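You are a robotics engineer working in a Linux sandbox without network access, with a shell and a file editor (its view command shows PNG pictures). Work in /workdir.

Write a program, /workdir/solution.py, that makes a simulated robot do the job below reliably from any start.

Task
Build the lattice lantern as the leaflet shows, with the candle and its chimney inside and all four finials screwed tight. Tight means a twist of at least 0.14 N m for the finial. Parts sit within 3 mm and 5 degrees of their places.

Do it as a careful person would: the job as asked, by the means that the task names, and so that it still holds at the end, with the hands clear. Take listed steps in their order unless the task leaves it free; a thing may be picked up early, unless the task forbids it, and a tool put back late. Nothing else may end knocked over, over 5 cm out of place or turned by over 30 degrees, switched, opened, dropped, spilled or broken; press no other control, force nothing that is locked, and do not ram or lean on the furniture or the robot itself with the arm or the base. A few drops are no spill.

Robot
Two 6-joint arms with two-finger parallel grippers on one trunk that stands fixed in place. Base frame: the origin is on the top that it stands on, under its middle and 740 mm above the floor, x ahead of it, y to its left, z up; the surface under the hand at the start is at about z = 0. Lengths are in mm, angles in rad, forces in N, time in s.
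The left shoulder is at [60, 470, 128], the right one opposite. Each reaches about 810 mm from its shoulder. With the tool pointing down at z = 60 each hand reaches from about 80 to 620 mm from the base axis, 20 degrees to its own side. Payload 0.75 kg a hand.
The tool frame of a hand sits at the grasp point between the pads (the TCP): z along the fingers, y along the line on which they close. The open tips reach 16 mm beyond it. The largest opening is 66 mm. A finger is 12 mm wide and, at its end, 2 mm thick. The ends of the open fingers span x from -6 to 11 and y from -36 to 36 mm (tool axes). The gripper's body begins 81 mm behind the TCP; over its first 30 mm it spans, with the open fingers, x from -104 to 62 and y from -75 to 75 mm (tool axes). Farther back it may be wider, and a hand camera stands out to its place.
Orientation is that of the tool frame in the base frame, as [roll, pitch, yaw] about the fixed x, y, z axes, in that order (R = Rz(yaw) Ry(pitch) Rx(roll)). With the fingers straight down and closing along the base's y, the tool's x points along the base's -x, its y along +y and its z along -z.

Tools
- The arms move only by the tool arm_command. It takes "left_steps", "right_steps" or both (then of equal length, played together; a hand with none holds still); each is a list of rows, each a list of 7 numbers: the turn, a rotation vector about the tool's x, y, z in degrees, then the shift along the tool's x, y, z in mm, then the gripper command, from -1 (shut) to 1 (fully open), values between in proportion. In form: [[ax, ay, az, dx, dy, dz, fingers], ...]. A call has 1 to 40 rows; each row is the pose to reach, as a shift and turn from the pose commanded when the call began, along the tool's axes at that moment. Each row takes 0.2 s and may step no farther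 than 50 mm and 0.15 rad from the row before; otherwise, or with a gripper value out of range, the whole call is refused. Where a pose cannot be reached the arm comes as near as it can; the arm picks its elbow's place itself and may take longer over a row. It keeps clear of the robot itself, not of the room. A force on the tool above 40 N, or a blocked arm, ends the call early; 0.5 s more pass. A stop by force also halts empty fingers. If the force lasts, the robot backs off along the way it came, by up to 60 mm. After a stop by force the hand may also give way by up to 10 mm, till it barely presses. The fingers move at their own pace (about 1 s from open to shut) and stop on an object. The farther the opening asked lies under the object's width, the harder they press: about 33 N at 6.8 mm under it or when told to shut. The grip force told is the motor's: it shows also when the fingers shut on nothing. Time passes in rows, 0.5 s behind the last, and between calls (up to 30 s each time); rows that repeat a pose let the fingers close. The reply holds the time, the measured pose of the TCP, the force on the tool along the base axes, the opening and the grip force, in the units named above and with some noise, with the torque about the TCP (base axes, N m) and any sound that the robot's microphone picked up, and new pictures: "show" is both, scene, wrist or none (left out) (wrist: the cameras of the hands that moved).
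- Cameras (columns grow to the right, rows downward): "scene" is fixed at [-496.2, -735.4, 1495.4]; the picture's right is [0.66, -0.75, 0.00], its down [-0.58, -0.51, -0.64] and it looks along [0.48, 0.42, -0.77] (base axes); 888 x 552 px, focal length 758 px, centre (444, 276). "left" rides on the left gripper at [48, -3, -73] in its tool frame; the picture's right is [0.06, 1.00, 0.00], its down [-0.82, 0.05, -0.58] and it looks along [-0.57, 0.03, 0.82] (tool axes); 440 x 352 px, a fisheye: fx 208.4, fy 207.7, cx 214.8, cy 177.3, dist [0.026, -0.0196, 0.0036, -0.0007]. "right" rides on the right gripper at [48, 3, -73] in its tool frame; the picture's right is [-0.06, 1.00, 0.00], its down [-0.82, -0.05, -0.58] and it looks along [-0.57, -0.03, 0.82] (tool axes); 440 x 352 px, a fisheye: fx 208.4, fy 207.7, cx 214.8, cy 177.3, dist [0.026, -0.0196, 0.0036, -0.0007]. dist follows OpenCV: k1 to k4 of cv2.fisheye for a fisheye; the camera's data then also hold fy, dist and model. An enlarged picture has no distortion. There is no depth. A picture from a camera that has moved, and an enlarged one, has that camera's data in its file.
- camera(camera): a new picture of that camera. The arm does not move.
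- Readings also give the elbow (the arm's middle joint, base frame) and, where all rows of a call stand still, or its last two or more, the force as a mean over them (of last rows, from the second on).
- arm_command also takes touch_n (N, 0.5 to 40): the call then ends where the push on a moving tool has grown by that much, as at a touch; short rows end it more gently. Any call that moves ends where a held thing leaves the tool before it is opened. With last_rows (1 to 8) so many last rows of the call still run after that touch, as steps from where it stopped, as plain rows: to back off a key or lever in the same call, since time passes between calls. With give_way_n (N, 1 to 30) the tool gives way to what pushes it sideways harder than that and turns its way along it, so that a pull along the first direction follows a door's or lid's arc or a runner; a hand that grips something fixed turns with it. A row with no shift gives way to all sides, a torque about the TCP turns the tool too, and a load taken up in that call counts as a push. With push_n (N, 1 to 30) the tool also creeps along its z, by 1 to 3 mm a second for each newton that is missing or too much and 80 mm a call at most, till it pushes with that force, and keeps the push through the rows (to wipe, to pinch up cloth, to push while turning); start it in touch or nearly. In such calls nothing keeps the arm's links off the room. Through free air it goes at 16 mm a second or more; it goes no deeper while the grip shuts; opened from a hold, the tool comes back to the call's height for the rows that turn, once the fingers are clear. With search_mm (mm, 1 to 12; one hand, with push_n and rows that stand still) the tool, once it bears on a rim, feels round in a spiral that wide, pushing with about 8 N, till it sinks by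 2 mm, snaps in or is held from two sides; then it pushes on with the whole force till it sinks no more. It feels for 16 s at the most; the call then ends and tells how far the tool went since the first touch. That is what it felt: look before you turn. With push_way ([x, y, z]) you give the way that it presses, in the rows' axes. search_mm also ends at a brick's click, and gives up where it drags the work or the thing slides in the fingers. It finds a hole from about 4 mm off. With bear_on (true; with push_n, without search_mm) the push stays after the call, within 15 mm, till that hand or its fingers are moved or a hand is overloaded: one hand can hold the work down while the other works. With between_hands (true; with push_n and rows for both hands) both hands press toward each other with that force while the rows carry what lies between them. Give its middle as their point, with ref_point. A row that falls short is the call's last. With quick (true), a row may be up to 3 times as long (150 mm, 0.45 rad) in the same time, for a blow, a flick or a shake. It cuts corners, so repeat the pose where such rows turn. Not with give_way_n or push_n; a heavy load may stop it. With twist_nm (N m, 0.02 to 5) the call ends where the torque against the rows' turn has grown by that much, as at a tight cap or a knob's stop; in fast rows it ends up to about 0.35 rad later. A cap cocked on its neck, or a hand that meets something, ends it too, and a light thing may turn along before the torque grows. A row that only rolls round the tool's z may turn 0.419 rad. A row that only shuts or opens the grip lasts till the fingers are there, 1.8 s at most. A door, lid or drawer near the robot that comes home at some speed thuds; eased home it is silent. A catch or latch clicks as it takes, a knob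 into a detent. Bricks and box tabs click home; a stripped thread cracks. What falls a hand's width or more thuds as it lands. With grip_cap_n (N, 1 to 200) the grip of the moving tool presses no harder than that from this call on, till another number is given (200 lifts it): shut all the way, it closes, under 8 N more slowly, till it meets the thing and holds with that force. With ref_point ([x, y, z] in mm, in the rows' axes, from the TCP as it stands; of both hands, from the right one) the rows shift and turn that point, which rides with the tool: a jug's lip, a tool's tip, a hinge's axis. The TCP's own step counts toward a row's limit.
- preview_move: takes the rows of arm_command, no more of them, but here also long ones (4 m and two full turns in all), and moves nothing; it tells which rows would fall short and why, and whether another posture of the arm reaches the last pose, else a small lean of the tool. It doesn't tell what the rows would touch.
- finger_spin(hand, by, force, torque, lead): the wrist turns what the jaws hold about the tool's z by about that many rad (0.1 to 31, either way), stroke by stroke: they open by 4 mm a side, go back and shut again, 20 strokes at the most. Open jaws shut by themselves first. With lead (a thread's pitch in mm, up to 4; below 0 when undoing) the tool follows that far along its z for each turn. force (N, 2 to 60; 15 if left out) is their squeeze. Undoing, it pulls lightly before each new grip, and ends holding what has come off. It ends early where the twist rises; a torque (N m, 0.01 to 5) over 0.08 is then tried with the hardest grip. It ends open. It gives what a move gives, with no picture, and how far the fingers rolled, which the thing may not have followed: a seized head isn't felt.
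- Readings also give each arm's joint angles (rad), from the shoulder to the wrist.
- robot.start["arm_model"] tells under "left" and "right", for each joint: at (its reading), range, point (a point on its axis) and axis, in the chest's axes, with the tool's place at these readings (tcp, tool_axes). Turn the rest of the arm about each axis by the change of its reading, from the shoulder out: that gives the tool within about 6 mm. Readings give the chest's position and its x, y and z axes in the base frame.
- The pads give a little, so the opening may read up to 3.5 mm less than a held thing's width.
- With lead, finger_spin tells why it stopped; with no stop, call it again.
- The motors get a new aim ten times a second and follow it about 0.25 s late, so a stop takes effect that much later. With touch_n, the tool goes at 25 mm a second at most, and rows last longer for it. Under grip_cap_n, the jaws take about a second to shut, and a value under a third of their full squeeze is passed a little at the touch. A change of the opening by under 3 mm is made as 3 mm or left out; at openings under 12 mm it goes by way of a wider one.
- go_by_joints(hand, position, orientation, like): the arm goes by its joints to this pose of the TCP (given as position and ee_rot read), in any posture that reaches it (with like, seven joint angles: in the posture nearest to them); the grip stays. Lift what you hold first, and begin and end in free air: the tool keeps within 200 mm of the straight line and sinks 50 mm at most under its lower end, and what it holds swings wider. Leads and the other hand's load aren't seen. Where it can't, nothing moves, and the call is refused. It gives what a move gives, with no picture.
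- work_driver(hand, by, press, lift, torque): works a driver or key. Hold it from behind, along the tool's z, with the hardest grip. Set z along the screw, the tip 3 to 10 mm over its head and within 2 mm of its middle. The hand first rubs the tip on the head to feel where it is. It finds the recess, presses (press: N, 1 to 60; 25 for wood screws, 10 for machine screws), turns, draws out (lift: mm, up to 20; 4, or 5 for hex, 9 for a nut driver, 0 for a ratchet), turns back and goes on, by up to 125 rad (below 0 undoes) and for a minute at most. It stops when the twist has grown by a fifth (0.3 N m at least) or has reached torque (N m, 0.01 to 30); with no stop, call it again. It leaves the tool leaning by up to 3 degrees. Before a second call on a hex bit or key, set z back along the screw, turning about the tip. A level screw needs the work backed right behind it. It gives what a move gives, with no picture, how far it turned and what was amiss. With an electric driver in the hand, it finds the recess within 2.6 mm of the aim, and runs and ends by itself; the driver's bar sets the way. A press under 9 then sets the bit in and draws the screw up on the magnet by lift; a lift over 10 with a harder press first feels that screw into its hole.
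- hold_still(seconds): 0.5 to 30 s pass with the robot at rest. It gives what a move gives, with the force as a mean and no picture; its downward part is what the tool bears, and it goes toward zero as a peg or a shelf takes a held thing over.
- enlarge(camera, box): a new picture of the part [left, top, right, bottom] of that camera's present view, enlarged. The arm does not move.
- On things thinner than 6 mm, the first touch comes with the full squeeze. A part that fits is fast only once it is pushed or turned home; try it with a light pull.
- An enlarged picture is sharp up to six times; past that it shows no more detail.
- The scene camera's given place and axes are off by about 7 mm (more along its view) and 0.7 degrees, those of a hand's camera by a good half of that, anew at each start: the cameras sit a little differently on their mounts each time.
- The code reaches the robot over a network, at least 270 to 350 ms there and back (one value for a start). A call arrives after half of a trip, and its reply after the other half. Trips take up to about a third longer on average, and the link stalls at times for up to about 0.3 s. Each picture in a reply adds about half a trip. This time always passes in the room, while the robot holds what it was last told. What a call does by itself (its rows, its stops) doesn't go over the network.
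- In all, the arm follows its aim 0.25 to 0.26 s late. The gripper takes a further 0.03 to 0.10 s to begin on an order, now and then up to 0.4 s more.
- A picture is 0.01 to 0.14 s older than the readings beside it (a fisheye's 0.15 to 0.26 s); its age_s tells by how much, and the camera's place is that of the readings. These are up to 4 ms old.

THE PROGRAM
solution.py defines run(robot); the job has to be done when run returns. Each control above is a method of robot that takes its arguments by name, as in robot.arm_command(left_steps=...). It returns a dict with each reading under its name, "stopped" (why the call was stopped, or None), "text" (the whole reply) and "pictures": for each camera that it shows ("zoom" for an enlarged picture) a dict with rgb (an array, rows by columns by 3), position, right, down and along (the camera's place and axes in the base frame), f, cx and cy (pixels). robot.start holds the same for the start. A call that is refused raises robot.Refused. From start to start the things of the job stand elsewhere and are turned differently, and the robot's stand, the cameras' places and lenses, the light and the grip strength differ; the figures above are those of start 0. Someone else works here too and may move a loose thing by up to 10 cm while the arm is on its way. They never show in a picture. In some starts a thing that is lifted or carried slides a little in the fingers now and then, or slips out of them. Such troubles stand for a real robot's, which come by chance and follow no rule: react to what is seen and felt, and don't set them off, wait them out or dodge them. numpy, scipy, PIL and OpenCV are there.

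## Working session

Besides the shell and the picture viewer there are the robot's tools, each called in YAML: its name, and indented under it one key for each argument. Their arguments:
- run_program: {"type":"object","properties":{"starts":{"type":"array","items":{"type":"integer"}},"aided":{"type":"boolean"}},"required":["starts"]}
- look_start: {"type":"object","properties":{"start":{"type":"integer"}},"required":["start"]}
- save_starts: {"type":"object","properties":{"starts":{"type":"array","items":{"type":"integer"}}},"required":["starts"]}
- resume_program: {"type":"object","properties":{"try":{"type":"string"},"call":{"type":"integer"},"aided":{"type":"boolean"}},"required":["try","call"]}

Start 0 reads:
clock: 0.0
left_position: [334.6, 117.7, 250.8]
left_ee_rot: [3.13, -0.009, -3.142]
left_ft_force: [0.2, -0.3, 0.5]
left_wrist_torque: [-0.05, 0.02, -0.01]
left_width: 66.0
left_grasp_force: 0.0
left_joint angles: [0.909, 0.337, 0.0, 1.037, 0.0, 1.784, 0.908]
left_elbow: [155.9, 348.0, 392.0]
right_position: [332.7, -122.2, 229.7]
right_ee_rot: [-3.129, -0.009, -3.141]
right_ft_force: [0.0, -0.3, -0.4]
right_wrist_torque: [0.03, -0.02, 0.05]
right_width: 66.0
right_grasp_force: 0.1
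right_joint angles: [0.906, 0.304, 0.0, 1.157, 0.0, 1.695, 0.904]
right_elbow: [150.0, -354.9, 396.0]
chest position: [0.0, 0.1, 128.1]
chest axes: [[1.0, -0.0002, 0.0], [0.0002, 1.0, 0.0], [0.0, 0.0, 1.0]]
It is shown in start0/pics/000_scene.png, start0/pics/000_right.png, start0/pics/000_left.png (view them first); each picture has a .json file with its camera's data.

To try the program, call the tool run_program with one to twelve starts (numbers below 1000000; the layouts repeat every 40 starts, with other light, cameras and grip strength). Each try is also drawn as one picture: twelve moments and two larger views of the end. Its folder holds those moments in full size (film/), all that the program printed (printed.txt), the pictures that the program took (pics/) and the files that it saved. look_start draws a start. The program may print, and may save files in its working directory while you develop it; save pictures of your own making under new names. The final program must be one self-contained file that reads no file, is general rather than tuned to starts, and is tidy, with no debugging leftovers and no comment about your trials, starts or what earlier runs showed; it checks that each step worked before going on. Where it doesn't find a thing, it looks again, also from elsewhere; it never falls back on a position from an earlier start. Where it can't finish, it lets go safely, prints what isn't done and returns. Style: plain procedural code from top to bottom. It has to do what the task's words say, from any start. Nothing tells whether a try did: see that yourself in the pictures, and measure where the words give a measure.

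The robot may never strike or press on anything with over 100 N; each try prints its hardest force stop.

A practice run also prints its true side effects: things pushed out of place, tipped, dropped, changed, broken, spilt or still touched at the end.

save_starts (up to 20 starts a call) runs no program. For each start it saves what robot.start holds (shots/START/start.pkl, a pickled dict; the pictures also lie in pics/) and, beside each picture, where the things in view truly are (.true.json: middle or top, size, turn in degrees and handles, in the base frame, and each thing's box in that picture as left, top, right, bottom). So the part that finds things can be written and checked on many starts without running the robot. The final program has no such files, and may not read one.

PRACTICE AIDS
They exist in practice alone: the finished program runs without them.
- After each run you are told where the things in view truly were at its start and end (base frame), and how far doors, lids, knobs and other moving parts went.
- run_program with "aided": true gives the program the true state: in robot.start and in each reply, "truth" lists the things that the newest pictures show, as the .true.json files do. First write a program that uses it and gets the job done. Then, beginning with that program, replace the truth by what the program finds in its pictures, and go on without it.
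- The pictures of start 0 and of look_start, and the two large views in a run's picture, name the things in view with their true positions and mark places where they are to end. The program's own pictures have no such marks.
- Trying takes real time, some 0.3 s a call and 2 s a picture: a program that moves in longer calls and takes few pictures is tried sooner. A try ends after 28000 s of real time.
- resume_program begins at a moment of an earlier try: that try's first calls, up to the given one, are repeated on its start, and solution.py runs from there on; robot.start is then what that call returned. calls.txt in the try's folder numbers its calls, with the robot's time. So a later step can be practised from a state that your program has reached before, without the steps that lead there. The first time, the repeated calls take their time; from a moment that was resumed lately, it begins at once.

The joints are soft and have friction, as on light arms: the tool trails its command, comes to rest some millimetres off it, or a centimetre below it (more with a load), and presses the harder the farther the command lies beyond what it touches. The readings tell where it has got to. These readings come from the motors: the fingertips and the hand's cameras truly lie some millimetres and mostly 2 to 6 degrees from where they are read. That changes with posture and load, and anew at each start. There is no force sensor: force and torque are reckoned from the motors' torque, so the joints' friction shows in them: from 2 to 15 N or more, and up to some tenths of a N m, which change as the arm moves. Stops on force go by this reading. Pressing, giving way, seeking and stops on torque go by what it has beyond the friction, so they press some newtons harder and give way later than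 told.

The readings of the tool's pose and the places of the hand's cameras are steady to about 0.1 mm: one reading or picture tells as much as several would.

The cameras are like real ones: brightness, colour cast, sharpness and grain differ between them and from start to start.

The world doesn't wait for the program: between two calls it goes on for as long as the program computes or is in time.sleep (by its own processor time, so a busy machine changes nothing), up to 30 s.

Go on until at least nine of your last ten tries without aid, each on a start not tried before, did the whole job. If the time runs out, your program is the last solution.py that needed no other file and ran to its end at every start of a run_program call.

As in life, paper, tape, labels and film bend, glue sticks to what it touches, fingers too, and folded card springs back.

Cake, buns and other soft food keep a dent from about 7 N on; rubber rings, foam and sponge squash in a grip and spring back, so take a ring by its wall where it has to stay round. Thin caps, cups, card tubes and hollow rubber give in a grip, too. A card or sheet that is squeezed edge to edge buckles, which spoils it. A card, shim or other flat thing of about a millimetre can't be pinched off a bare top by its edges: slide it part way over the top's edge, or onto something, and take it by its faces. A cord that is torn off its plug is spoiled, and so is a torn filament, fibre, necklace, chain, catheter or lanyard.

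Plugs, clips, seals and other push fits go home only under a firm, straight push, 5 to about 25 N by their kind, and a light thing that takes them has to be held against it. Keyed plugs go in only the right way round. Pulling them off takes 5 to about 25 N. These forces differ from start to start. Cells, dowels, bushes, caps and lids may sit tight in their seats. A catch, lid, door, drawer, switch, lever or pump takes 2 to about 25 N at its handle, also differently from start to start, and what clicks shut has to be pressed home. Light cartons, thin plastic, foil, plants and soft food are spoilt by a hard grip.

```bash
cd /workdir; ls -laR . | head -50; cat start0/pics/*.json; nproc; free -g; python3 -c "import cv2, numpy, scipy; print(cv2.__version__, numpy.__version__, scipy.__version__)"
```

```text
.:
total 16
drwxr-xr-x  4 agent agent 4096 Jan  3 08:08 .
drwxr-xr-x 22 root  root  4096 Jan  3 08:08 ..
drwxr-xr-x  2 agent agent 4096 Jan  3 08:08 pics
drwxr-xr-x  3 agent agent 4096 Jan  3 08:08 start0

./pics:
total 8
drwxr-xr-x 2 agent agent 4096 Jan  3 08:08 .
drwxr-xr-x 4 agent agent 4096 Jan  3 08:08 ..

./start0:
total 12
drwxr-xr-x 3 agent agent 4096 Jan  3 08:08 .
drwxr-xr-x 4 agent agent 4096 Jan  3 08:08 ..
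drwxr-xr-x 2 agent agent 4096 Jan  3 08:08 pics

./start0/pics:
total 1416
drwxr-xr-x 2 agent agent   4096 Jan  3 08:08 .
drwxr-xr-x 3 agent agent   4096 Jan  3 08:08 ..
-rw-r--r-- 1 agent agent    271 Jan  1  1970 000_left.json
-rw-r--r-- 1 agent agent 242439 Jan  1  1970 000_left.png
-rw-r--r-- 1 agent agent    274 Jan  1  1970 000_right.json
-rw-r--r-- 1 agent agent 265120 Jan  1  1970 000_right.png
-rw-r--r-- 1 agent agent    198 Jan  1  1970 000_scene.json
-rw-r--r-- 1 agent agent 916812 Jan  1  1970 000_scene.png
{"position": [287.8, 115.1, 324.6], "right": [-0.0584, 0.9982, 0.0128], "down": [0.8218, 0.0407, 0.5683], "along": [0.5668, 0.0437, -0.8227], "f": 208.4, "cx": 214.8, "cy": 177.3, "fy": 207.7, "dist": [0.026, -0.0196, 0.0036, -0.0007], "model": "fisheye", "age_s": 0.183}{"position": [285.0, -118.7, 304.4], "right": [0.0601, 0.9981, -0.0115], "down": [0.8217, -0.0429, 0.5683], "along": [0.5668, -0.0436, -0.8227], "f": 208.4, "cx": 214.8, "cy": 177.3, "fy": 207.7, "dist": [0.026, -0.0196, 0.0036, -0.0007], "model": "fisheye", "age_s": 0.182}{"position": [-496.2, -735.4, 1495.4], "right": [0.6594, -0.7518, 0.0], "down": [-0.5806, -0.5093, -0.6353], "along": [0.4776, 0.4189, -0.7723], "f": 758.3, "cx": 444.0, "cy": 276.0, "age_s": 0.112}2
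               total        used        free      shared  buff/cache   available
Mem:               3           0           3           0           0           3
Swap:              0           0           0
4.12.0 2.3.5 1.16.1
```

View /workdir/start0/pics/000_scene.png

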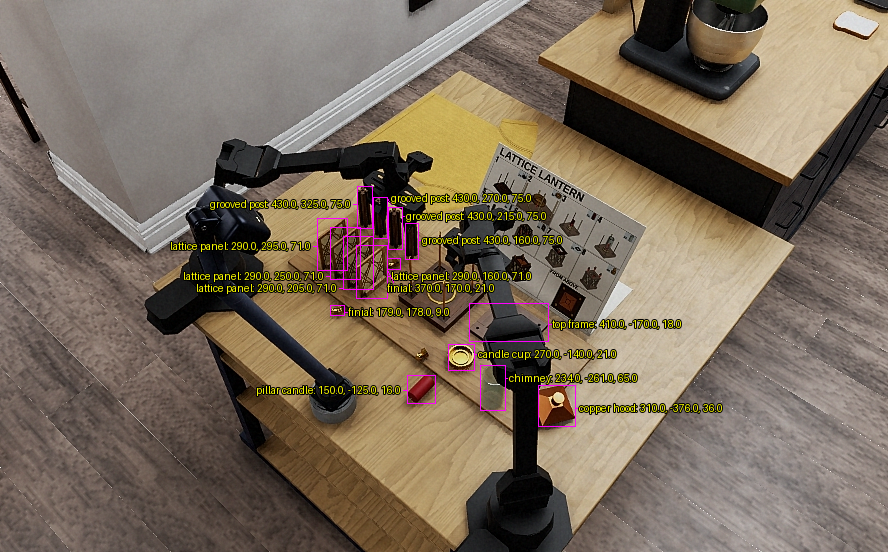

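View /workdir/start0/pics/000_right.png

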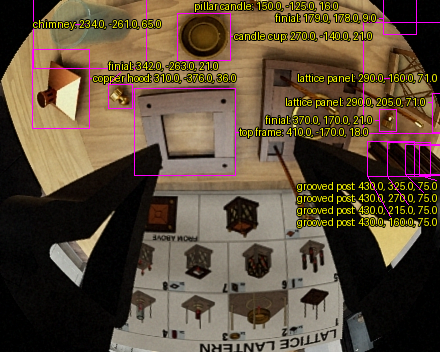

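View /workdir/start0/pics/000_left.png

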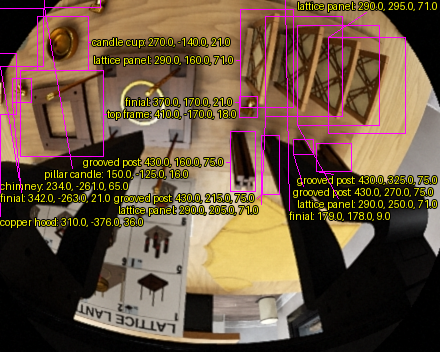

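save_starts:
  starts: [0,1,2,3,4,5,6,7,8,9,10,11,12,13,14,15,16,17,18,19]

```text
shots/0: start.pkl, pics/000_scene.true.json, pics/000_right.true.json, pics/000_left.true.json
shots/1: start.pkl, pics/000_scene.true.json, pics/000_right.true.json, pics/000_left.true.json
shots/2: start.pkl, pics/000_scene.true.json, pics/000_right.true.json, pics/000_left.true.json
shots/3: start.pkl, pics/000_scene.true.json, pics/000_right.true.json, pics/000_left.true.json
shots/4: start.pkl, pics/000_scene.true.json, pics/000_right.true.json, pics/000_left.true.json
shots/5: start.pkl, pics/000_scene.true.json, pics/000_right.true.json, pics/000_left.true.json
shots/6: start.pkl, pics/000_scene.true.json, pics/000_right.true.json, pics/000_left.true.json
shots/7: start.pkl, pics/000_scene.true.json, pics/000_right.true.json, pics/000_left.true.json
shots/8: start.pkl, pics/000_scene.true.json, pics/000_right.true.json, pics/000_left.true.json
shots/9: start.pkl, pics/000_scene.true.json, pics/000_right.true.json, pics/000_left.true.json
shots/10: start.pkl, pics/000_scene.true.json, pics/000_right.true.json, pics/000_left.true.json
shots/11: start.pkl, pics/000_scene.true.json, pics/000_right.true.json, pics/000_left.true.json
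shots/12: start.pkl, pics/000_scene.true.json, pics/000_right.true.json, pics/000_left.true.json
shots/13: start.pkl, pics/000_scene.true.json, pics/000_right.true.json, pics/000_left.true.json
shots/14: start.pkl, pics/000_scene.true.json, pics/000_right.true.json, pics/000_left.true.json
shots/15: start.pkl, pics/000_scene.true.json, pics/000_right.true.json, pics/000_left.true.json
shots/16: start.pkl, pics/000_scene.true.json, pics/000_right.true.json, pics/000_left.true.json
shots/17: start.pkl, pics/000_scene.true.json, pics/000_right.true.json, pics/000_left.true.json
shots/18: start.pkl, pics/000_scene.true.json, pics/000_right.true.json, pics/000_left.true.json
shots/19: start.pkl, pics/000_scene.true.json, pics/000_right.true.json, pics/000_left.true.json
```

```bash
cd /workdir; ls shots/0 shots/0/pics; cat shots/0/pics/000_scene.true.json; echo; cat shots/0/pics/000_right.true.json; python3 -c "
import pickle
d=pickle.load(open('shots/0/start.pkl','rb'))
for k,v in d.items():
    if k!='pictures': print(k, ':', v)
    else:
        for c,p in v.items(): print(c, {a:(b if a!='rgb' else b.shape) for a,b in p.items()})
"
```

```text
shots/0:
pics
start.pkl

shots/0/pics:
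000_left.json
000_left.png
000_left.true.json
000_right.json
000_right.png
000_right.true.json
000_scene.json
000_scene.png
000_scene.true.json
{"time_s": 0.0, "things": [{"name": "grooved post", "centre": [430.0, 325.0, 75.0], "size": [22.0, 22.0, 125.0], "yaw": -90.0, "tilt": 0, "foot_top_z": [12.0, 137.0], "box": [357, 186, 372, 228]}, {"name": "lattice panel", "centre": [290.0, 295.0, 71.0], "size": [91.0, 5.0, 118.0], "yaw": 0.0, "tilt": 0, "foot_top_z": [12.0, 130.0], "box": [317, 218, 347, 270]}, {"name": "grooved post", "centre": [430.0, 270.0, 75.0], "size": [22.0, 22.0, 125.0], "yaw": -90.0, "tilt": 0, "foot_top_z": [12.0, 137.0], "box": [373, 197, 387, 238]}, {"name": "lattice panel", "centre": [290.0, 250.0, 71.0], "size": [91.0, 5.0, 118.0], "yaw": 0.0, "tilt": 0, "foot_top_z": [12.0, 130.0], "box": [330, 227, 360, 279]}, {"name": "grooved post", "centre": [430.0, 215.0, 75.0], "size": [22.0, 22.0, 125.0], "yaw": -90.0, "tilt": 0, "foot_top_z": [12.0, 137.0], "box": [388, 207, 402, 249]}, {"name": "lattice panel", "centre": [290.0, 205.0, 71.0], "size": [91.0, 5.0, 118.0], "yaw": 0.0, "tilt": 0, "foot_top_z": [12.0, 130.0], "box": [343, 236, 373, 289]}, {"name": "grooved post", "centre": [430.0, 160.0, 75.0], "size": [22.0, 22.0, 125.0], "yaw": -90.0, "tilt": 0, "foot_top_z": [12.0, 137.0], "box": [405, 223, 418, 259]}, {"name": "lattice panel", "centre": [290.0, 160.0, 71.0], "size": [91.0, 5.0, 118.0], "yaw": 0.0, "tilt": 0, "foot_top_z": [12.0, 130.0], "box": [356, 245, 387, 298]}, {"name": "candle cup", "centre": [270.0, -140.0, 21.0], "size": [60.0, 60.0, 18.0], "yaw": -90.0, "tilt": 0, "foot_top_z": [12.0, 30.0], "box": [448, 344, 474, 370]}, {"name": "pillar candle", "centre": [150.0, -125.0, 16.0], "size": [32.0, 32.0, 60.0], "yaw": 91.0, "tilt": 90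, "foot_top_z": [-3.0, 34.0], "box": [407, 375, 435, 403]}, {"name": "chimney", "centre": [234.0, -261.0, 65.0], "size": [52.0, 52.0, 105.0], "yaw": 144.0, "tilt": 0, "foot_top_z": [12.0, 117.0], "box": [480, 365, 505, 410]}, {"name": "top frame", "centre": [410.0, -170.0, 18.0], "size": [134.0, 134.0, 12.0], "yaw": -90.0, "tilt": 0, "foot_top_z": [12.0, 24.0], "box": [469, 303, 548, 341]}, {"name": "copper hood", "centre": [310.0, -376.0, 36.0], "size": [80.0, 80.0, 52.0], "yaw": -123.0, "tilt": 13, "foot_top_z": [-2.0, 74.0], "box": [538, 385, 575, 426]}, {"name": "finial", "centre": [370.0, 170.0, 21.0], "size": [22.0, 22.0, 30.0], "yaw": -135.0, "tilt": 102, "foot_top_z": [4.0, 38.0], "box": [387, 258, 400, 269]}, {"name": "finial", "centre": [179.0, 178.0, 9.0], "size": [22.0, 22.0, 30.0], "yaw": -130.0, "tilt": 102, "foot_top_z": [-8.0, 26.0], "box": [330, 305, 344, 315]}, {"name": "finial", "centre": [342.0, -263.0, 21.0], "size": [22.0, 22.0, 30.0], "yaw": -29.0, "tilt": 102, "foot_top_z": [4.0, 38.0]}]}
{"time_s": 0.0, "things": [{"name": "grooved post", "centre": [430.0, 325.0, 75.0], "size": [22.0, 22.0, 125.0], "yaw": -90.0, "tilt": 0, "foot_top_z": [12.0, 137.0], "box": [419, 145, 453, 175]}, {"name": "lattice panel", "centre": [290.0, 295.0, 71.0], "size": [91.0, 5.0, 118.0], "yaw": 0.0, "tilt": 0, "foot_top_z": [12.0, 130.0]}, {"name": "grooved post", "centre": [430.0, 270.0, 75.0], "size": [22.0, 22.0, 125.0], "yaw": -90.0, "tilt": 0, "foot_top_z": [12.0, 137.0], "box": [405, 144, 441, 174]}, {"name": "lattice panel", "centre": [290.0, 250.0, 71.0], "size": [91.0, 5.0, 118.0], "yaw": 0.0, "tilt": 0, "foot_top_z": [12.0, 130.0]}, {"name": "grooved post", "centre": [430.0, 215.0, 75.0], "size": [22.0, 22.0, 125.0], "yaw": -90.0, "tilt": 0, "foot_top_z": [12.0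, 137.0], "box": [387, 142, 430, 176]}, {"name": "lattice panel", "centre": [290.0, 205.0, 71.0], "size": [91.0, 5.0, 118.0], "yaw": 0.0, "tilt": 0, "foot_top_z": [12.0, 130.0], "box": [432, 93, 450, 132]}, {"name": "grooved post", "centre": [430.0, 160.0, 75.0], "size": [22.0, 22.0, 125.0], "yaw": -90.0, "tilt": 0, "foot_top_z": [12.0, 137.0], "box": [367, 141, 414, 176]}, {"name": "lattice panel", "centre": [290.0, 160.0, 71.0], "size": [91.0, 5.0, 118.0], "yaw": 0.0, "tilt": 0, "foot_top_z": [12.0, 130.0], "box": [363, 22, 450, 133]}, {"name": "candle cup", "centre": [270.0, -140.0, 21.0], "size": [60.0, 60.0, 18.0], "yaw": -90.0, "tilt": 0, "foot_top_z": [12.0, 30.0], "box": [177, 13, 230, 60]}, {"name": "pillar candle", "centre": [150.0, -125.0, 16.0], "size": [32.0, 32.0, 60.0], "yaw": 91.0, "tilt": 90, "foot_top_z": [-3.0, 34.0], "box": [194, -60, 227, -23]}, {"name": "chimney", "centre": [234.0, -261.0, 65.0], "size": [52.0, 52.0, 105.0], "yaw": 144.0, "tilt": 0, "foot_top_z": [12.0, 117.0], "box": [33, -23, 146, 68]}, {"name": "top frame", "centre": [410.0, -170.0, 18.0], "size": [134.0, 134.0, 12.0], "yaw": -90.0, "tilt": 0, "foot_top_z": [12.0, 24.0], "box": [134, 88, 235, 175]}, {"name": "copper hood", "centre": [310.0, -376.0, 36.0], "size": [80.0, 80.0, 52.0], "yaw": -123.0, "tilt": 13, "foot_top_z": [-2.0, 74.0], "box": [32, 49, 89, 128]}, {"name": "finial", "centre": [370.0, 170.0, 21.0], "size": [22.0, 22.0, 30.0], "yaw": -135.0, "tilt": 102, "foot_top_z": [4.0, 38.0], "box": [379, 109, 396, 131]}, {"name": "finial", "centre": [179.0, 178.0, 9.0], "size": [22.0, 22.0, 30.0], "yaw": -130.0, "tilt": 102, "foot_top_z": [-8.0, 26.0], "box": [383, -2, 416, 34]}, {"name": "finial", "centre": [342.0, -263.0, 21.0], "size": [22.0, 22.0, 30.0], "yaw": -29.0, "tilt":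 102, "foot_top_z": [4.0, 38.0], "box": [108, 84, 132, 108]}]}stopped : None
text : clock: 0.0
left_position: [334.6, 117.7, 250.8]
left_ee_rot: [3.13, -0.009, -3.142]
left_ft_force: [0.2, -0.3, 0.5]
left_wrist_torque: [-0.05, 0.02, -0.01]
left_width: 66.0
left_grasp_force: 0.0
left_joint angles: [0.909, 0.337, 0.0, 1.037, 0.0, 1.784, 0.908]
left_elbow: [155.9, 348.0, 392.0]
right_position: [332.7, -122.2, 229.7]
right_ee_rot: [-3.129, -0.009, -3.141]
right_ft_force: [0.0, -0.3, -0.4]
right_wrist_torque: [0.03, -0.02, 0.05]
right_width: 66.0
right_grasp_force: 0.1
right_joint angles: [0.906, 0.304, 0.0, 1.157, 0.0, 1.695, 0.904]
right_elbow: [150.0, -354.9, 396.0]
chest position: [0.0, 0.1, 128.1]
chest axes: [[1.0, -0.0002, 0.0], [0.0002, 1.0, 0.0], [0.0, 0.0, 1.0]]
clock : 0.0
left_position : [334.6, 117.7, 250.8]
left_ee_rot : [3.13, -0.009, -3.142]
left_ft_force : [0.2, -0.3, 0.5]
left_wrist_torque : [-0.05, 0.02, -0.01]
left_width : 66.0
left_grasp_force : 0.0
left_joint angles : [0.909, 0.337, 0.0, 1.037, 0.0, 1.784, 0.908]
left_elbow : [155.9, 348.0, 392.0]
right_position : [332.7, -122.2, 229.7]
right_ee_rot : [-3.129, -0.009, -3.141]
right_ft_force : [0.0, -0.3, -0.4]
right_wrist_torque : [0.03, -0.02, 0.05]
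right_width : 66.0
right_grasp_force : 0.1
right_joint angles : [0.906, 0.304, 0.0, 1.157, 0.0, 1.695, 0.904]
right_elbow : [150.0, -354.9, 396.0]
chest position : [0.0, 0.1, 128.1]
chest axes : [[1.0, -0.0002, 0.0], [0.0002, 1.0, 0.0], [0.0, 0.0, 1.0]]
scene {'position': array([-496.2, -735.4, 1495.4]), 'right': array([ 0.6594, -0.7518,  0.    ]), 'down': array([-0.5806, -0.5093, -0.6353]), 'along': array([ 0.4776,  0.4189, -0.7723]), 'f': 758.3, 'cx': 444.0, 'cy': 276.0, 'age_s': 0.112, 'rgb': (552, 888, 3)}
right {'position': array([ 285. , -118.7,  304.4]), 'right': array([ 0.0601,  0.9981, -0.0115]), 'down': array([ 0.8217, -0.0429,  0.5683]), 'along': array([ 0.5668, -0.0436, -0.8227]), 'f': 208.4, 'cx': 214.8, 'cy': 177.3, 'fy': 207.7, 'dist': array([ 0.026 , -0.0196,  0.0036, -0.0007]), 'model': 'fisheye', 'age_s': 0.182, 'rgb': (352, 440, 3)}
left {'position': array([287.8, 115.1, 324.6]), 'right': array([-0.0584,  0.9982,  0.0128]), 'down': array([0.8218, 0.0407, 0.5683]), 'along': array([ 0.5668,  0.0437, -0.8227]), 'f': 208.4, 'cx': 214.8, 'cy': 177.3, 'fy': 207.7, 'dist': array([ 0.026 , -0.0196,  0.0036, -0.0007]), 'model': 'fisheye', 'age_s': 0.183, 'rgb': (352, 440, 3)}
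arm_model : {'left': {'at': [0.90879, 0.3365, 0.0, 1.03603, -0.00017, 1.78373, 0.90775], 'range': [[-3.05433, 3.05433], [-1.81514, 1.22173], [0.0, 0.0], [0.03491, 3.10669], [-3.05433, 3.05433], [-1.8326, 2.19911], [-3.05433, 3.05433]], 'point': [[60.0, 470.0, -48.0], [60.0, 470.0, 0.0], [60.0, 470.0, 0.0], [155.4, 347.5, 263.6], [276.0, 192.9, 303.0], [336.2, 115.6, 322.7], [335.3, 116.8, 217.9]], 'axis': [[0.0, 0.0, -1.0], [0.7887, 0.6147, 0.0], [0.0, 0.0, 0.0], [0.7887, 0.6147, 0.0], [-0.6027, 0.7733, -0.197], [0.7887, 0.6147, 0.0001], [0.0088, -0.0115, 0.9999]], 'slides': [False, False, False, False, False, False, False], 'tcp': [334.6, 117.9, 122.9], 'tool_axes': [[-1.0, 0.0001, 0.008], [0.0002, 0.9999, 0.0115], [-0.008, 0.0115, -0.9999]]}, 'right': {'at': [0.90617, 0.30369, 0.0, 1.15715, 0.0, 1.69541, 0.90443], 'range': [[-3.05433, 3.05433], [-1.81514, 1.22173], [0.0, 0.0], [0.03491, 3.10669], [-3.05433, 3.05433], [-1.8326, 2.19911], [-3.05433, 3.05433]], 'point': [[60.0, -470.0, -48.0], [60.0, -470.0, 0.0], [60.0, -470.0, 0.0], [150.4, -354.7, 268.5], [273.0, -198.2, 290.4], [334.3, -120.0, 301.4], [333.4, -121.2, 196.7]], 'axis': [[0.0, 0.0, 1.0], [-0.7871, 0.6168, 0.0], [0.0, 0.0, 0.0], [-0.7871, 0.6168, 0.0], [0.6131, 0.7824, 0.1097], [-0.7871, 0.6168, 0.0], [-0.0091, -0.0115, -0.9999]], 'slides': [False, False, False, False, False, False, False], 'tcp': [332.6, -122.2, 101.7], 'tool_axes': [[-1.0, -0.0008, 0.0083], [-0.0009, 0.9999, -0.0115], [-0.0083, -0.0115, -0.9999]]}}
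```

save_starts:
  starts: [20,21,22,23,24,25,26,27,28,29,30,31,32,33,34,35,36,37,38,39]

```text
shots/20: start.pkl, pics/000_scene.true.json, pics/000_right.true.json, pics/000_left.true.json
shots/21: start.pkl, pics/000_scene.true.json, pics/000_right.true.json, pics/000_left.true.json
shots/22: start.pkl, pics/000_scene.true.json, pics/000_right.true.json, pics/000_left.true.json
shots/23: start.pkl, pics/000_scene.true.json, pics/000_right.true.json, pics/000_left.true.json
shots/24: start.pkl, pics/000_scene.true.json, pics/000_right.true.json, pics/000_left.true.json
shots/25: start.pkl, pics/000_scene.true.json, pics/000_right.true.json, pics/000_left.true.json
shots/26: start.pkl, pics/000_scene.true.json, pics/000_right.true.json, pics/000_left.true.json
shots/27: start.pkl, pics/000_scene.true.json, pics/000_right.true.json, pics/000_left.true.json
shots/28: start.pkl, pics/000_scene.true.json, pics/000_right.true.json, pics/000_left.true.json
shots/29: start.pkl, pics/000_scene.true.json, pics/000_right.true.json, pics/000_left.true.json
shots/30: start.pkl, pics/000_scene.true.json, pics/000_right.true.json, pics/000_left.true.json
shots/31: start.pkl, pics/000_scene.true.json, pics/000_right.true.json, pics/000_left.true.json
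shots/32: start.pkl, pics/000_scene.true.json, pics/000_right.true.json, pics/000_left.true.json
shots/33: start.pkl, pics/000_scene.true.json, pics/000_right.true.json, pics/000_left.true.json
shots/34: start.pkl, pics/000_scene.true.json, pics/000_right.true.json, pics/000_left.true.json
shots/35: start.pkl, pics/000_scene.true.json, pics/000_right.true.json, pics/000_left.true.json
shots/36: start.pkl, pics/000_scene.true.json, pics/000_right.true.json, pics/000_left.true.json
shots/37: start.pkl, pics/000_scene.true.json, pics/000_right.true.json, pics/000_left.true.json
shots/38: start.pkl, pics/000_scene.true.json, pics/000_right.true.json, pics/000_left.true.json
shots/39: start.pkl, pics/000_scene.true.json, pics/000_right.true.json, pics/000_left.true.json
```

```bash
cd /workdir; mkdir -p tools; cat > tools/truths.py <<'E'
import json,glob,sys
def load(s):
    out=[]
    for c in ['scene','left','right']:
        for t in json.load(open(f'/workdir/shots/{s}/pics/000_{c}.true.json'))['things']:
            if not any(o['name']==t['name'] and o.get('centre')==t.get('centre') for o in out): out.append(t)
    return out
if __name__=='__main__':
  for s in map(int,sys.argv[1:]):
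    print('---',s)
    T=sorted(load(s),key=lambda t:t['name'])
    last=None
    for t in T:
        if t['name']!=last: print('\n  ' if last else '  ',t['name'],end=': ')
        last=t['name']
        print([int(x) for x in t['centre']],int(t['yaw']),t['tilt'],end=' | ')
    print()
E
python3 tools/truths.py 0 1 2 3 4 5 6 7 8 9
```

```text
--- 0
   candle cup: [270, -140, 21] -90 0 | 
   chimney: [234, -261, 65] 144 0 | 
   copper hood: [310, -376, 36] -123 13 | 
   finial: [370, 170, 21] -135 102 | [179, 178, 9] -130 102 | [342, -263, 21] -29 102 | 
   grooved post: [430, 325, 75] -90 0 | [430, 270, 75] -90 0 | [430, 215, 75] -90 0 | [430, 160, 75] -90 0 | 
   lattice panel: [290, 295, 71] 0 0 | [290, 250, 71] 0 0 | [290, 205, 71] 0 0 | [290, 160, 71] 0 0 | 
   pillar candle: [150, -125, 16] 91 90 | 
   top frame: [410, -170, 18] -90 0 | 
--- 1
   candle cup: [140, -270, 17] 108 17 | 
   chimney: [199, -455, 26] 177 90 | 
   copper hood: [159, -149, 38] -71 0 | 
   finial: [148, 133, 13] 169 149 | [473, 170, 9] 60 102 | [161, 79, 21] 133 102 | 
   grooved post: [380, 325, 75] -90 0 | [380, 270, 75] -90 0 | [380, 215, 75] -90 0 | [380, 160, 75] -90 0 | 
   lattice panel: [240, 295, 71] 0 0 | [240, 250, 71] 0 0 | [240, 205, 71] 0 0 | [240, 160, 71] 0 0 | 
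   pillar candle: [101, 5, 16] -90 90 | 
   top frame: [401, -168, 18] -19 0 | 
--- 2
   candle cup: [201, -238, 21] 58 0 | 
   chimney: [301, -295, 65] -114 0 | 
   copper hood: [435, -375, 36] -103 15 | 
   finial: [188, -80, 21] -174 102 | [205, 55, 21] -142 102 | [138, 14, 9] -146 102 | 
   grooved post: [380, 325, 75] -90 0 | [380, 270, 75] -90 0 | [380, 215, 75] -90 0 | [380, 160, 75] -90 0 | 
   lattice panel: [240, 295, 71] 0 0 | [240, 250, 71] 0 0 | [240, 205, 71] 0 0 | [240, 160, 71] 0 0 | 
   pillar candle: [347, -424, 16] -3 90 | 
   top frame: [336, -166, 18] 93 0 | 
--- 3
   candle cup: [170, -141, 21] 124 0 | 
   chimney: [241, -341, 65] 109 0 | 
   copper hood: [393, -340, 38] 112 0 | 
   finial: [136, -8, 9] -170 102 | [123, -271, 9] 176 102 | [122, -319, 9] 15 102 | 
   grooved post: [380, 325, 75] -90 0 | [380, 270, 75] -90 0 | [380, 215, 75] -90 0 | [380, 160, 75] -90 0 | 
   lattice panel: [240, 295, 71] 0 0 | [240, 250, 71] 0 0 | [240, 205, 71] 0 0 | [240, 160, 71] 0 0 | 
   pillar candle: [246, -158, 42] -104 0 | 
   top frame: [396, -176, 18] -172 0 | 
--- 4
   candle cup: [310, -383, 21] -122 0 | 
   chimney: [214, -294, 65] 85 0 | 
   copper hood: [422, -429, 36] -123 12 | 
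   finial: [217, 291, 21] 74 102 | [378, 94, 21] 123 102 | [214, 65, 21] -110 102 | 
   grooved post: [430, 275, 75] -90 0 | [430, 220, 75] -90 0 | [430, 165, 75] -90 0 | [430, 110, 75] -90 0 | 
   lattice panel: [290, 245, 71] 0 0 | [290, 200, 71] 0 0 | [290, 155, 71] 0 0 | [290, 110, 71] 0 0 | 
   pillar candle: [166, -220, 16] 90 90 | 
   top frame: [395, -228, 18] -108 0 | 
--- 5
   candle cup: [230, -166, 21] -113 0 | 
   chimney: [268, -283, 65] -91 0 | 
   copper hood: [395, -428, 35] -174 16 | 
   finial: [237, 324, 21] 134 102 | [190, -278, 12] -180 138 | [186, -25, 9] 174 102 | 
   grooved post: [430, 275, 75] -90 0 | [430, 220, 75] -90 0 | [430, 165, 75] -90 0 | [430, 110, 75] -90 0 | 
   lattice panel: [290, 245, 71] 0 0 | [290, 200, 71] 0 0 | [290, 155, 71] 0 0 | [290, 110, 71] 0 0 | 
   pillar candle: [238, -73, 42] -56 0 | 
   top frame: [448, -267, 18] 64 0 | 
--- 6
   candle cup: [216, -200, 21] 80 0 | 
   chimney: [180, -343, 65] 25 0 | 
   copper hood: [421, -352, 38] 105 0 | 
   finial: [198, 61, 21] 126 107 | [127, -195, 9] 145 102 | [132, 85, 15] -173 0 | 
   grooved post: [380, 325, 75] -90 0 | [380, 270, 75] -90 0 | [380, 215, 75] -90 0 | [380, 160, 75] -90 0 | 
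   lattice panel: [240, 295, 71] 0 0 | [240, 250, 71] 0 0 | [240, 205, 71] 0 0 | [240, 160, 71] 0 0 | 
   pillar candle: [308, -309, 42] -25 0 | 
   top frame: [358, -187, 18] 169 0 | 
--- 7
   candle cup: [220, -190, 21] -90 0 | 
   chimney: [171, -344, 65] 171 0 | 
   copper hood: [342, -379, 38] -132 0 | 
   finial: [236, 314, 21] 98 102 | [148, 163, 13] 161 149 | [125, -190, 9] 67 102 | 
   grooved post: [380, 275, 75] -90 0 | [380, 220, 75] -90 0 | [380, 165, 75] -90 0 | [380, 110, 75] -90 0 | 
   lattice panel: [240, 245, 71] 0 0 | [240, 200, 71] 0 0 | [240, 155, 71] 0 0 | [240, 110, 71] 0 0 | 
   pillar candle: [208, -256, 42] 96 0 | 
   top frame: [360, -220, 18] -90 0 | 
--- 8
   candle cup: [199, -143, 19] -128 22 | 
   chimney: [231, -238, 65] -147 0 | 
   copper hood: [407, -382, 35] -110 12 | 
   finial: [213, 270, 21] 128 102 | [191, 130, 12] -163 136 | [280, -98, 21] 163 102 | 
   grooved post: [430, 325, 75] -90 0 | [430, 270, 75] -90 0 | [430, 215, 75] -90 0 | [430, 160, 75] -90 0 | 
   lattice panel: [290, 295, 71] 0 0 | [290, 250, 71] 0 0 | [290, 205, 71] 0 0 | [290, 160, 71] 0 0 | 
   pillar candle: [487, -279, 42] 55 0 | 
   top frame: [410, -170, 18] -90 0 | 
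--- 9
   candle cup: [165, -201, 21] -152 0 | 
   chimney: [242, -315, 65] -70 0 | 
   copper hood: [359, -351, 38] 40 0 | 
   finial: [129, -296, 9] 70 102 | [140, 260, 12] -168 132 | [161, -4, 21] 150 102 | 
   grooved post: [380, 325, 75] -90 0 | [380, 270, 75] -90 0 | [380, 215, 75] -90 0 | [380, 160, 75] -90 0 | 
   lattice panel: [240, 295, 71] 0 0 | [240, 250, 71] 0 0 | [240, 205, 71] 0 0 | [240, 160, 71] 0 0 | 
   pillar candle: [254, -236, 42] -14 0 | 
   top frame: [405, -175, 18] -84 0 | 
```

```bash
cd /workdir; python3 -c "
from PIL import Image
W=Image.new('RGB',(888*2,552*2))
for i,s in enumerate([1,2,3,4]):
    W.paste(Image.open(f'shots/{s}/pics/000_scene.png'),(888*(i%2),552*(i//2)))
W.save('/tmp/m.png')"
```

```text
(no output)
```

View /tmp/m.png

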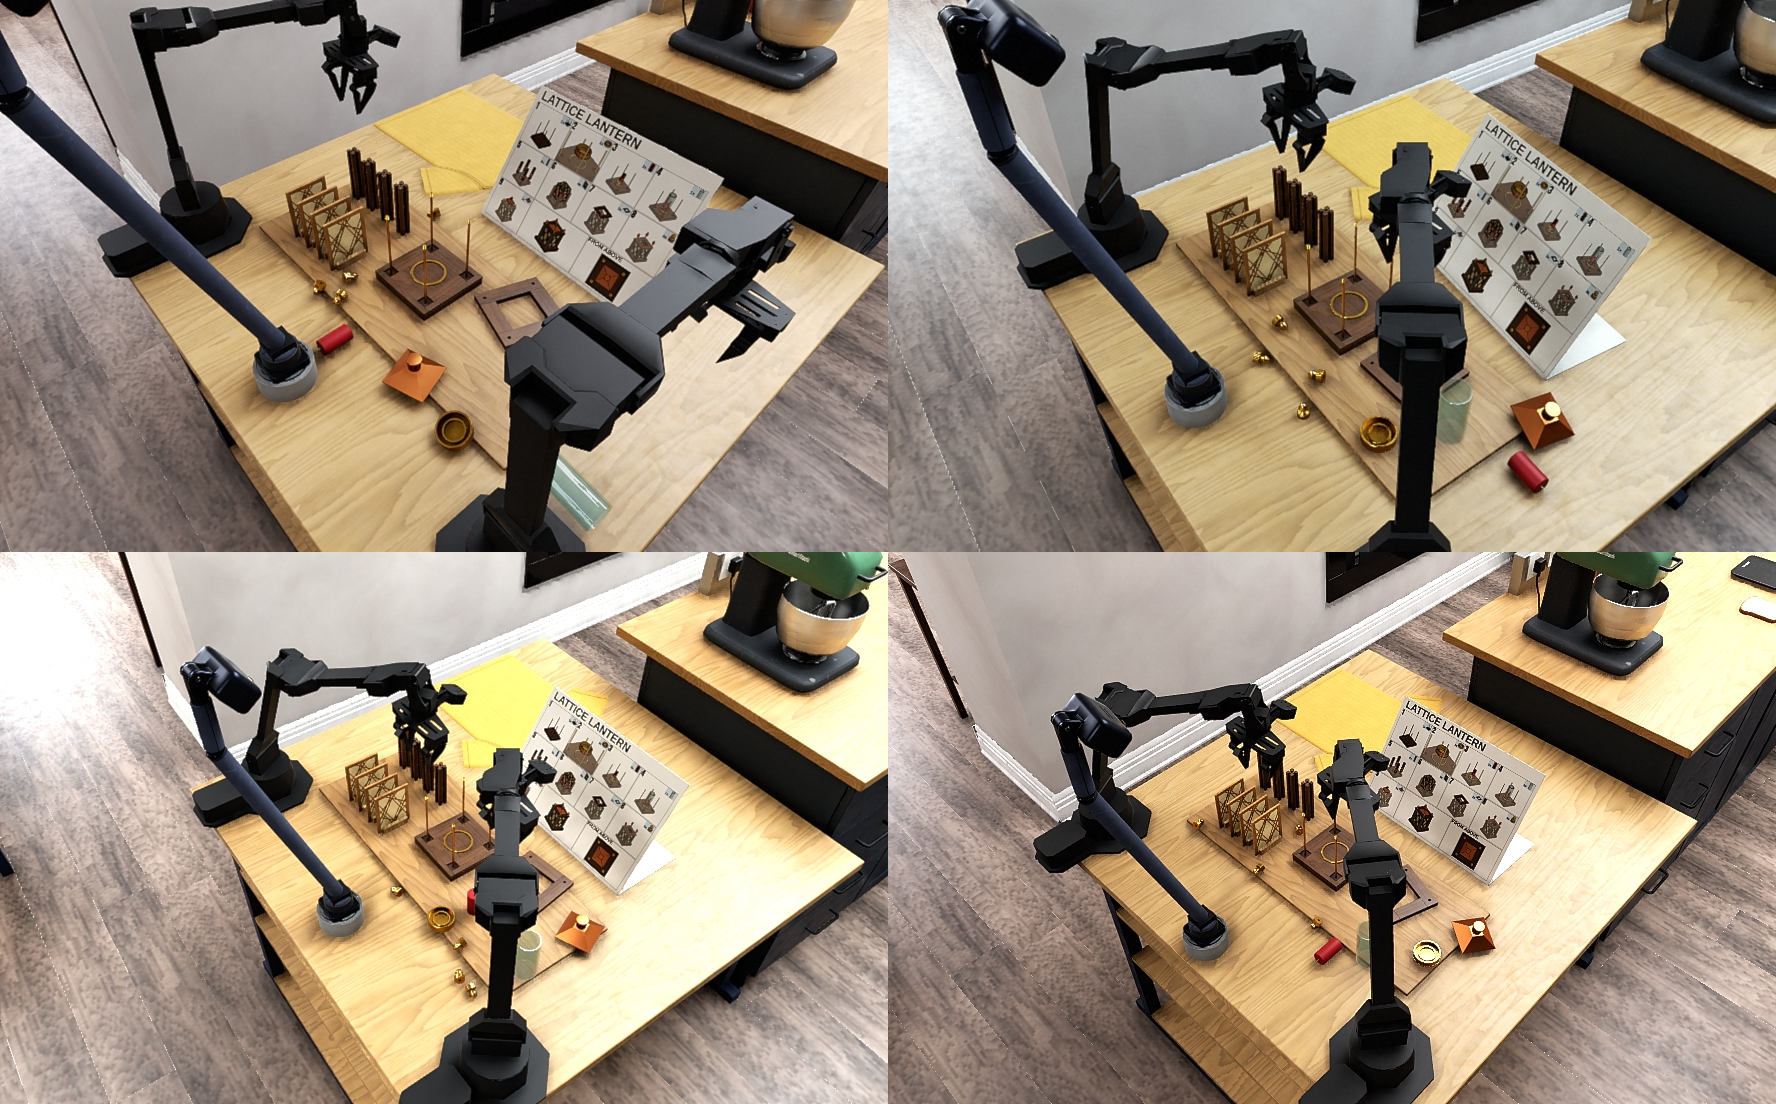

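```bash
cd /workdir; python3 - <<'E'
import sys; sys.path.insert(0,'tools')
from truths import load
import pickle
for s in range(40):
    T=load(s)
    d=pickle.load(open(f'shots/{s}/start.pkl','rb'))
    def g(n): return ' '.join('(%d,%d,%d y%d t%d)'%(*t['centre'],t['yaw'],t['tilt']) for t in T if t['name']==n)
    p=[t for t in T if t['name']=='grooved post']
    print(s,'P',p[-1]['centre'][:2],'cup',g('candle cup'),'chim',g('chimney'),'hood',g('copper hood'),'cand',g('pillar candle'),'fr',g('top frame'))
    print('      fin',g('finial'), set(t['name'] for t in T)-{'candle cup','chimney','copper hood','pillar candle','top frame','finial','grooved post','lattice panel'} or '')
E
```

```text
0 P [430.0, 160.0] cup (270,-140,21 y-90 t0) chim (234,-261,65 y144 t0) hood (310,-376,36 y-123 t13) cand (150,-125,16 y91 t90) fr (410,-170,18 y-90 t0)
      fin (370,170,21 y-135 t102) (179,178,9 y-130 t102) (342,-263,21 y-29 t102) 
1 P [380.0, 160.0] cup (140,-270,17 y108 t17) chim (199,-455,26 y177 t90) hood (159,-149,38 y-71 t0) cand (101,5,16 y-90 t90) fr (401,-168,18 y-19 t0)
      fin (148,133,13 y169 t149) (473,170,9 y60 t102) (161,79,21 y133 t102) 
2 P [380.0, 160.0] cup (201,-238,21 y58 t0) chim (301,-295,65 y-114 t0) hood (435,-375,36 y-103 t15) cand (347,-424,16 y-3 t90) fr (336,-166,18 y93 t0)
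      fin (188,-80,21 y-174 t102) (205,55,21 y-142 t102) (138,14,9 y-146 t102) 
3 P [380.0, 160.0] cup (170,-141,21 y124 t0) chim (241,-341,65 y109 t0) hood (393,-340,38 y112 t0) cand (246,-158,42 y-104 t0) fr (396,-176,18 y-172 t0)
      fin (136,-8,9 y-170 t102) (123,-271,9 y176 t102) (122,-319,9 y15 t102) 
4 P [430.0, 110.0] cup (310,-383,21 y-122 t0) chim (214,-294,65 y85 t0) hood (422,-429,36 y-123 t12) cand (166,-220,16 y90 t90) fr (395,-228,18 y-108 t0)
      fin (217,291,21 y74 t102) (378,94,21 y123 t102) (214,65,21 y-110 t102) 
5 P [430.0, 110.0] cup (230,-166,21 y-113 t0) chim (268,-283,65 y-91 t0) hood (395,-428,35 y-174 t16) cand (238,-73,42 y-56 t0) fr (448,-267,18 y64 t0)
      fin (237,324,21 y134 t102) (190,-278,12 y-180 t138) (186,-25,9 y174 t102) 
6 P [380.0, 160.0] cup (216,-200,21 y80 t0) chim (180,-343,65 y25 t0) hood (421,-352,38 y105 t0) cand (308,-309,42 y-25 t0) fr (358,-187,18 y169 t0)
      fin (198,61,21 y126 t107) (127,-195,9 y145 t102) (132,85,15 y-173 t0) 
7 P [380.0, 110.0] cup (220,-190,21 y-90 t0) chim (171,-344,65 y171 t0) hood (342,-379,38 y-132 t0) cand (208,-256,42 y96 t0) fr (360,-220,18 y-90 t0)
      fin (236,314,21 y98 t102) (148,163,13 y161 t149) (125,-190,9 y67 t102) 
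8 P [430.0, 160.0] cup (199,-143,19 y-128 t22) chim (231,-238,65 y-147 t0) hood (407,-382,35 y-110 t12) cand (487,-279,42 y55 t0) fr (410,-170,18 y-90 t0)
      fin (213,270,21 y128 t102) (191,130,12 y-163 t136) (280,-98,21 y163 t102) 
9 P [380.0, 160.0] cup (165,-201,21 y-152 t0) chim (242,-315,65 y-70 t0) hood (359,-351,38 y40 t0) cand (254,-236,42 y-14 t0) fr (405,-175,18 y-84 t0)
      fin (129,-296,9 y70 t102) (140,260,12 y-168 t132) (161,-4,21 y150 t102) 
10 P [430.0, 160.0] cup (273,-203,21 y112 t0) chim (325,-285,65 y-9 t0) hood (230,-325,38 y-73 t0) cand (147,-217,16 y-87 t90) fr (410,-170,18 y-90 t0)
      fin (221,-68,21 y-155 t102) (184,301,9 y178 t102) (535,177,9 y-106 t102) 
11 P [380.0, 110.0] cup (197,-190,21 y28 t0) chim (168,-343,65 y-14 t0) hood (341,-413,38 y-85 t0) cand (225,-411,42 y-113 t0) fr (360,-220,18 y-90 t0)
      fin (245,76,21 y149 t102) (426,96,21 y31 t102) (241,-349,21 y162 t102) 
12 P [380.0, 160.0] cup (233,-114,21 y-170 t0) chim (181,-305,65 y134 t0) hood (425,-341,38 y-170 t0) cand (104,-80,16 y-89 t90) fr (360,-170,18 y-90 t0)
      fin (481,192,15 y-25 t0) (138,-220,9 y-106 t107) (285,-270,21 y101 t107) 
13 P [380.0, 160.0] cup (157,-178,21 y95 t0) chim (237,-364,65 y-85 t0) hood (434,-380,36 y52 t12) cand (105,-286,16 y-90 t90) fr (321,-180,18 y-59 t0)
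      fin (183,57,21 y106 t102) (428,172,21 y79 t102) (245,-311,21 y-126 t102) 
14 P [430.0, 110.0] cup (270,-190,21 y-90 t0) chim (232,-398,65 y101 t0) hood (448,-357,38 y57 t0) cand (229,-254,42 y-69 t0) fr (410,-220,18 y-90 t0)
      fin (290,-258,21 y-48 t102) (221,-81,21 y-147 t102) (195,74,9 y138 t102) 
15 P [380.0, 160.0] cup (148,-174,19 y-104 t22) chim (333,-311,65 y-53 t0) hood (422,-385,34 y0 t14) cand (107,-256,16 y90 t90) fr (360,-170,18 y-90 t0)
      fin (321,157,21 y101 t102) (248,-123,21 y-107 t102) (147,297,13 y135 t149) 
16 P [380.0, 160.0] cup (162,-138,21 y-28 t0) chim (174,-342,65 y177 t0) hood (344,-383,35 y-156 t12) cand (444,-308,42 y25 t0) fr (360,-170,18 y-90 t0)
      fin (150,69,13 y175 t149) (157,6,21 y164 t102) (215,-219,21 y-155 t102) 
17 P [380.0, 160.0] cup (141,-153,17 y80 t17) chim (243,-271,65 y149 t0) hood (360,-359,38 y170 t0) cand (223,-179,42 y-111 t0) fr (360,-170,18 y-90 t0)
      fin (179,325,21 y160 t102) (440,167,21 y-89 t102) (167,248,21 y135 t102) 
18 P [430.0, 160.0] cup (215,-377,17 y111 t18) chim (219,-285,65 y89 t0) hood (386,-321,38 y30 t0) cand (491,-322,42 y-44 t0) fr (410,-170,18 y-90 t0)
      fin (200,270,13 y180 t149) (262,-111,21 y-160 t102) (178,100,15 y159 t0) 
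19 P [380.0, 160.0] cup (208,-150,21 y-73 t0) chim (224,-348,65 y95 t0) hood (366,-356,38 y141 t0) cand (206,-8,42 y-24 t0) fr (360,-170,18 y-90 t0)
      fin (135,294,15 y-166 t0) (216,49,21 y88 t102) (435,179,21 y-112 t102) 
20 P [380.0, 160.0] cup (165,-111,21 y179 t0) chim (227,-354,65 y101 t0) hood (422,-375,36 y-69 t14) cand (244,-98,42 y175 t0) fr (382,-199,18 y54 t0)
      fin (213,85,21 y-133 t102) (126,260,9 y-144 t102) (150,136,13 y-167 t148) 
21 P [380.0, 160.0] cup (220,-140,21 y-90 t0) chim (199,-317,65 y-178 t0) hood (342,-378,36 y-134 t12) cand (106,-150,16 y-90 t90) fr (396,-201,18 y30 t0)
      fin (129,346,9 y-71 t102) (135,7,9 y-135 t102) (259,-280,21 y177 t102) 
22 P [380.0, 160.0] cup (237,-215,21 y121 t0) chim (181,31,65 y167 t0) hood (435,-304,38 y-5 t0) cand (95,-142,16 y90 t90) fr (360,-170,18 y-90 t0)
      fin (117,179,9 y61 t102) (469,165,12 y-7 t141) (129,-340,9 y60 t102) 
23 P [380.0, 160.0] cup (220,-140,21 y-90 t0) chim (195,-312,65 y156 t0) hood (340,-357,38 y119 t0) cand (163,-221,42 y-103 t0) fr (360,-170,18 y-90 t0)
      fin (123,4,9 y88 t102) (157,94,21 y178 t102) (176,-64,21 y145 t102) 
24 P [380.0, 160.0] cup (240,-143,21 y110 t0) chim (208,-333,65 y27 t0) hood (332,-334,38 y57 t0) cand (209,-69,42 y-28 t0) fr (360,-170,18 y-90 t0)
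      fin (318,203,21 y-53 t102) (178,17,21 y98 t102) (127,63,9 y179 t102) 
25 P [380.0, 160.0] cup (181,-135,21 y3 t0) chim (82,-261,25 y89 t90) hood (409,-290,38 y-91 t0) cand (114,-51,16 y90 t90) fr (360,-170,18 y-90 t0)
      fin (167,95,21 y-90 t102) (215,-22,21 y-168 t102) (247,-129,21 y139 t102) 
26 P [380.0, 160.0] cup (176,-148,21 y151 t0) chim (217,-330,65 y71 t0) hood (431,-313,38 y39 t0) cand (221,-260,42 y105 t0) fr (339,-154,18 y88 t0)
      fin (428,164,21 y-76 t102) (122,44,9 y-47 t102) (124,-225,9 y146 t102) 
27 P [430.0, 160.0] cup (292,-354,21 y58 t0) chim (207,-310,65 y-86 t0) hood (418,-361,38 y74 t0) cand (307,-227,42 y-137 t0) fr (410,-170,18 y-90 t0)
      fin (183,-164,9 y-82 t102) (182,-202,9 y-125 t102) (185,70,9 y145 t102) 
28 P [380.0, 160.0] cup (230,-179,21 y88 t0) chim (210,-292,65 y-9 t0) hood (309,-314,38 y-108 t0) cand (181,-416,16 y0 t90) fr (392,-164,18 y-179 t0)
      fin (149,-219,13 y-173 t149) (141,-75,9 y-141 t102) (310,190,21 y-125 t107) 
29 P [430.0, 110.0] cup (284,-220,21 y-156 t0) chim (276,-496,25 y-3 t90) hood (397,-422,37 y-62 t15) cand (233,-330,42 y168 t0) fr (410,-220,18 y-90 t0)
      fin (253,292,21 y99 t102) (220,-209,21 y87 t102) (245,28,21 y75 t102) 
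30 P [380.0, 160.0] cup (196,-192,21 y93 t0) chim (248,-317,65 y100 t0) hood (390,-312,38 y-120 t0) cand (173,-340,42 y67 t0) fr (360,-170,18 y-90 t0)
      fin (221,355,21 y54 t102) (193,130,21 y147 t102) (332,168,21 y130 t102) 
31 P [430.0, 110.0] cup (189,-305,17 y14 t16) chim (242,-205,65 y-21 t0) hood (450,-404,38 y-2 t0) cand (269,-365,42 y91 t0) fr (383,-205,18 y-5 t0)
      fin (273,12,21 y59 t102) (183,66,15 y161 t0) (178,-35,15 y-164 t0) 
32 P [380.0, 160.0] cup (230,-269,21 y109 t0) chim (200,-361,65 y-15 t0) hood (362,-356,38 y79 t0) cand (158,-168,42 y-102 t0) fr (383,-167,18 y-114 t0)
      fin (347,169,21 y37 t102) (434,188,21 y25 t102) (203,-171,21 y-174 t102) 
33 P [380.0, 160.0] cup (220,-140,21 y-90 t0) chim (230,-256,65 y-19 t0) hood (343,-354,38 y135 t0) cand (439,-310,42 y65 t0) fr (360,-170,18 y-90 t0)
      fin (139,12,9 y-70 t102) (320,169,21 y72 t102) (167,70,21 y134 t102) 
34 P [430.0, 110.0] cup (246,-183,21 y86 t0) chim (303,-387,65 y103 t0) hood (451,-366,38 y-159 t0) cand (216,-388,42 y156 t0) fr (410,-220,18 y-90 t0)
      fin (482,149,21 y58 t102) (211,64,21 y-179 t102) (163,11,9 y-160 t102) 
35 P [430.0, 110.0] cup (270,-190,21 y-90 t0) chim (297,-295,65 y87 t0) hood (446,-432,35 y39 t11) cand (199,-468,16 y170 t90) fr (410,-220,18 y-90 t0)
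      fin (301,341,13 y39 t149) (212,-248,21 y-148 t102) (245,-67,27 y-90 t0) 
36 P [380.0, 160.0] cup (220,-140,21 y-90 t0) chim (188,-352,65 y146 t0) hood (312,-377,36 y96 t16) cand (113,-276,16 y89 t90) fr (360,-170,18 y-90 t0)
      fin (136,-201,9 y-162 t102) (461,142,13 y-1 t149) (164,-11,21 y95 t102) 
37 P [380.0, 160.0] cup (220,-140,21 y-90 t0) chim (182,-301,65 y99 t0) hood (439,-290,38 y93 t0) cand (170,108,42 y-101 t0) fr (374,-149,18 y0 t0)
      fin (128,-58,9 y53 t102) (196,-204,21 y-129 t102) (132,-116,15 y172 t0) 
38 P [380.0, 160.0] cup (246,-334,21 y179 t0) chim (159,-332,65 y-170 t0) hood (339,-360,38 y-96 t0) cand (240,-208,42 y158 t0) fr (360,-170,18 y-90 t0)
      fin (176,341,21 y99 t102) (201,103,21 y51 t102) (208,-147,21 y-155 t102) 
39 P [380.0, 160.0] cup (145,-180,18 y-115 t19) chim (272,-295,65 y28 t0) hood (373,-341,38 y-66 t0) cand (234,-207,42 y-55 t0) fr (360,-170,18 y-90 t0)
      fin (238,-113,21 y79 t102) (200,31,21 y107 t102) (214,-389,15 y-115 t0) 
```

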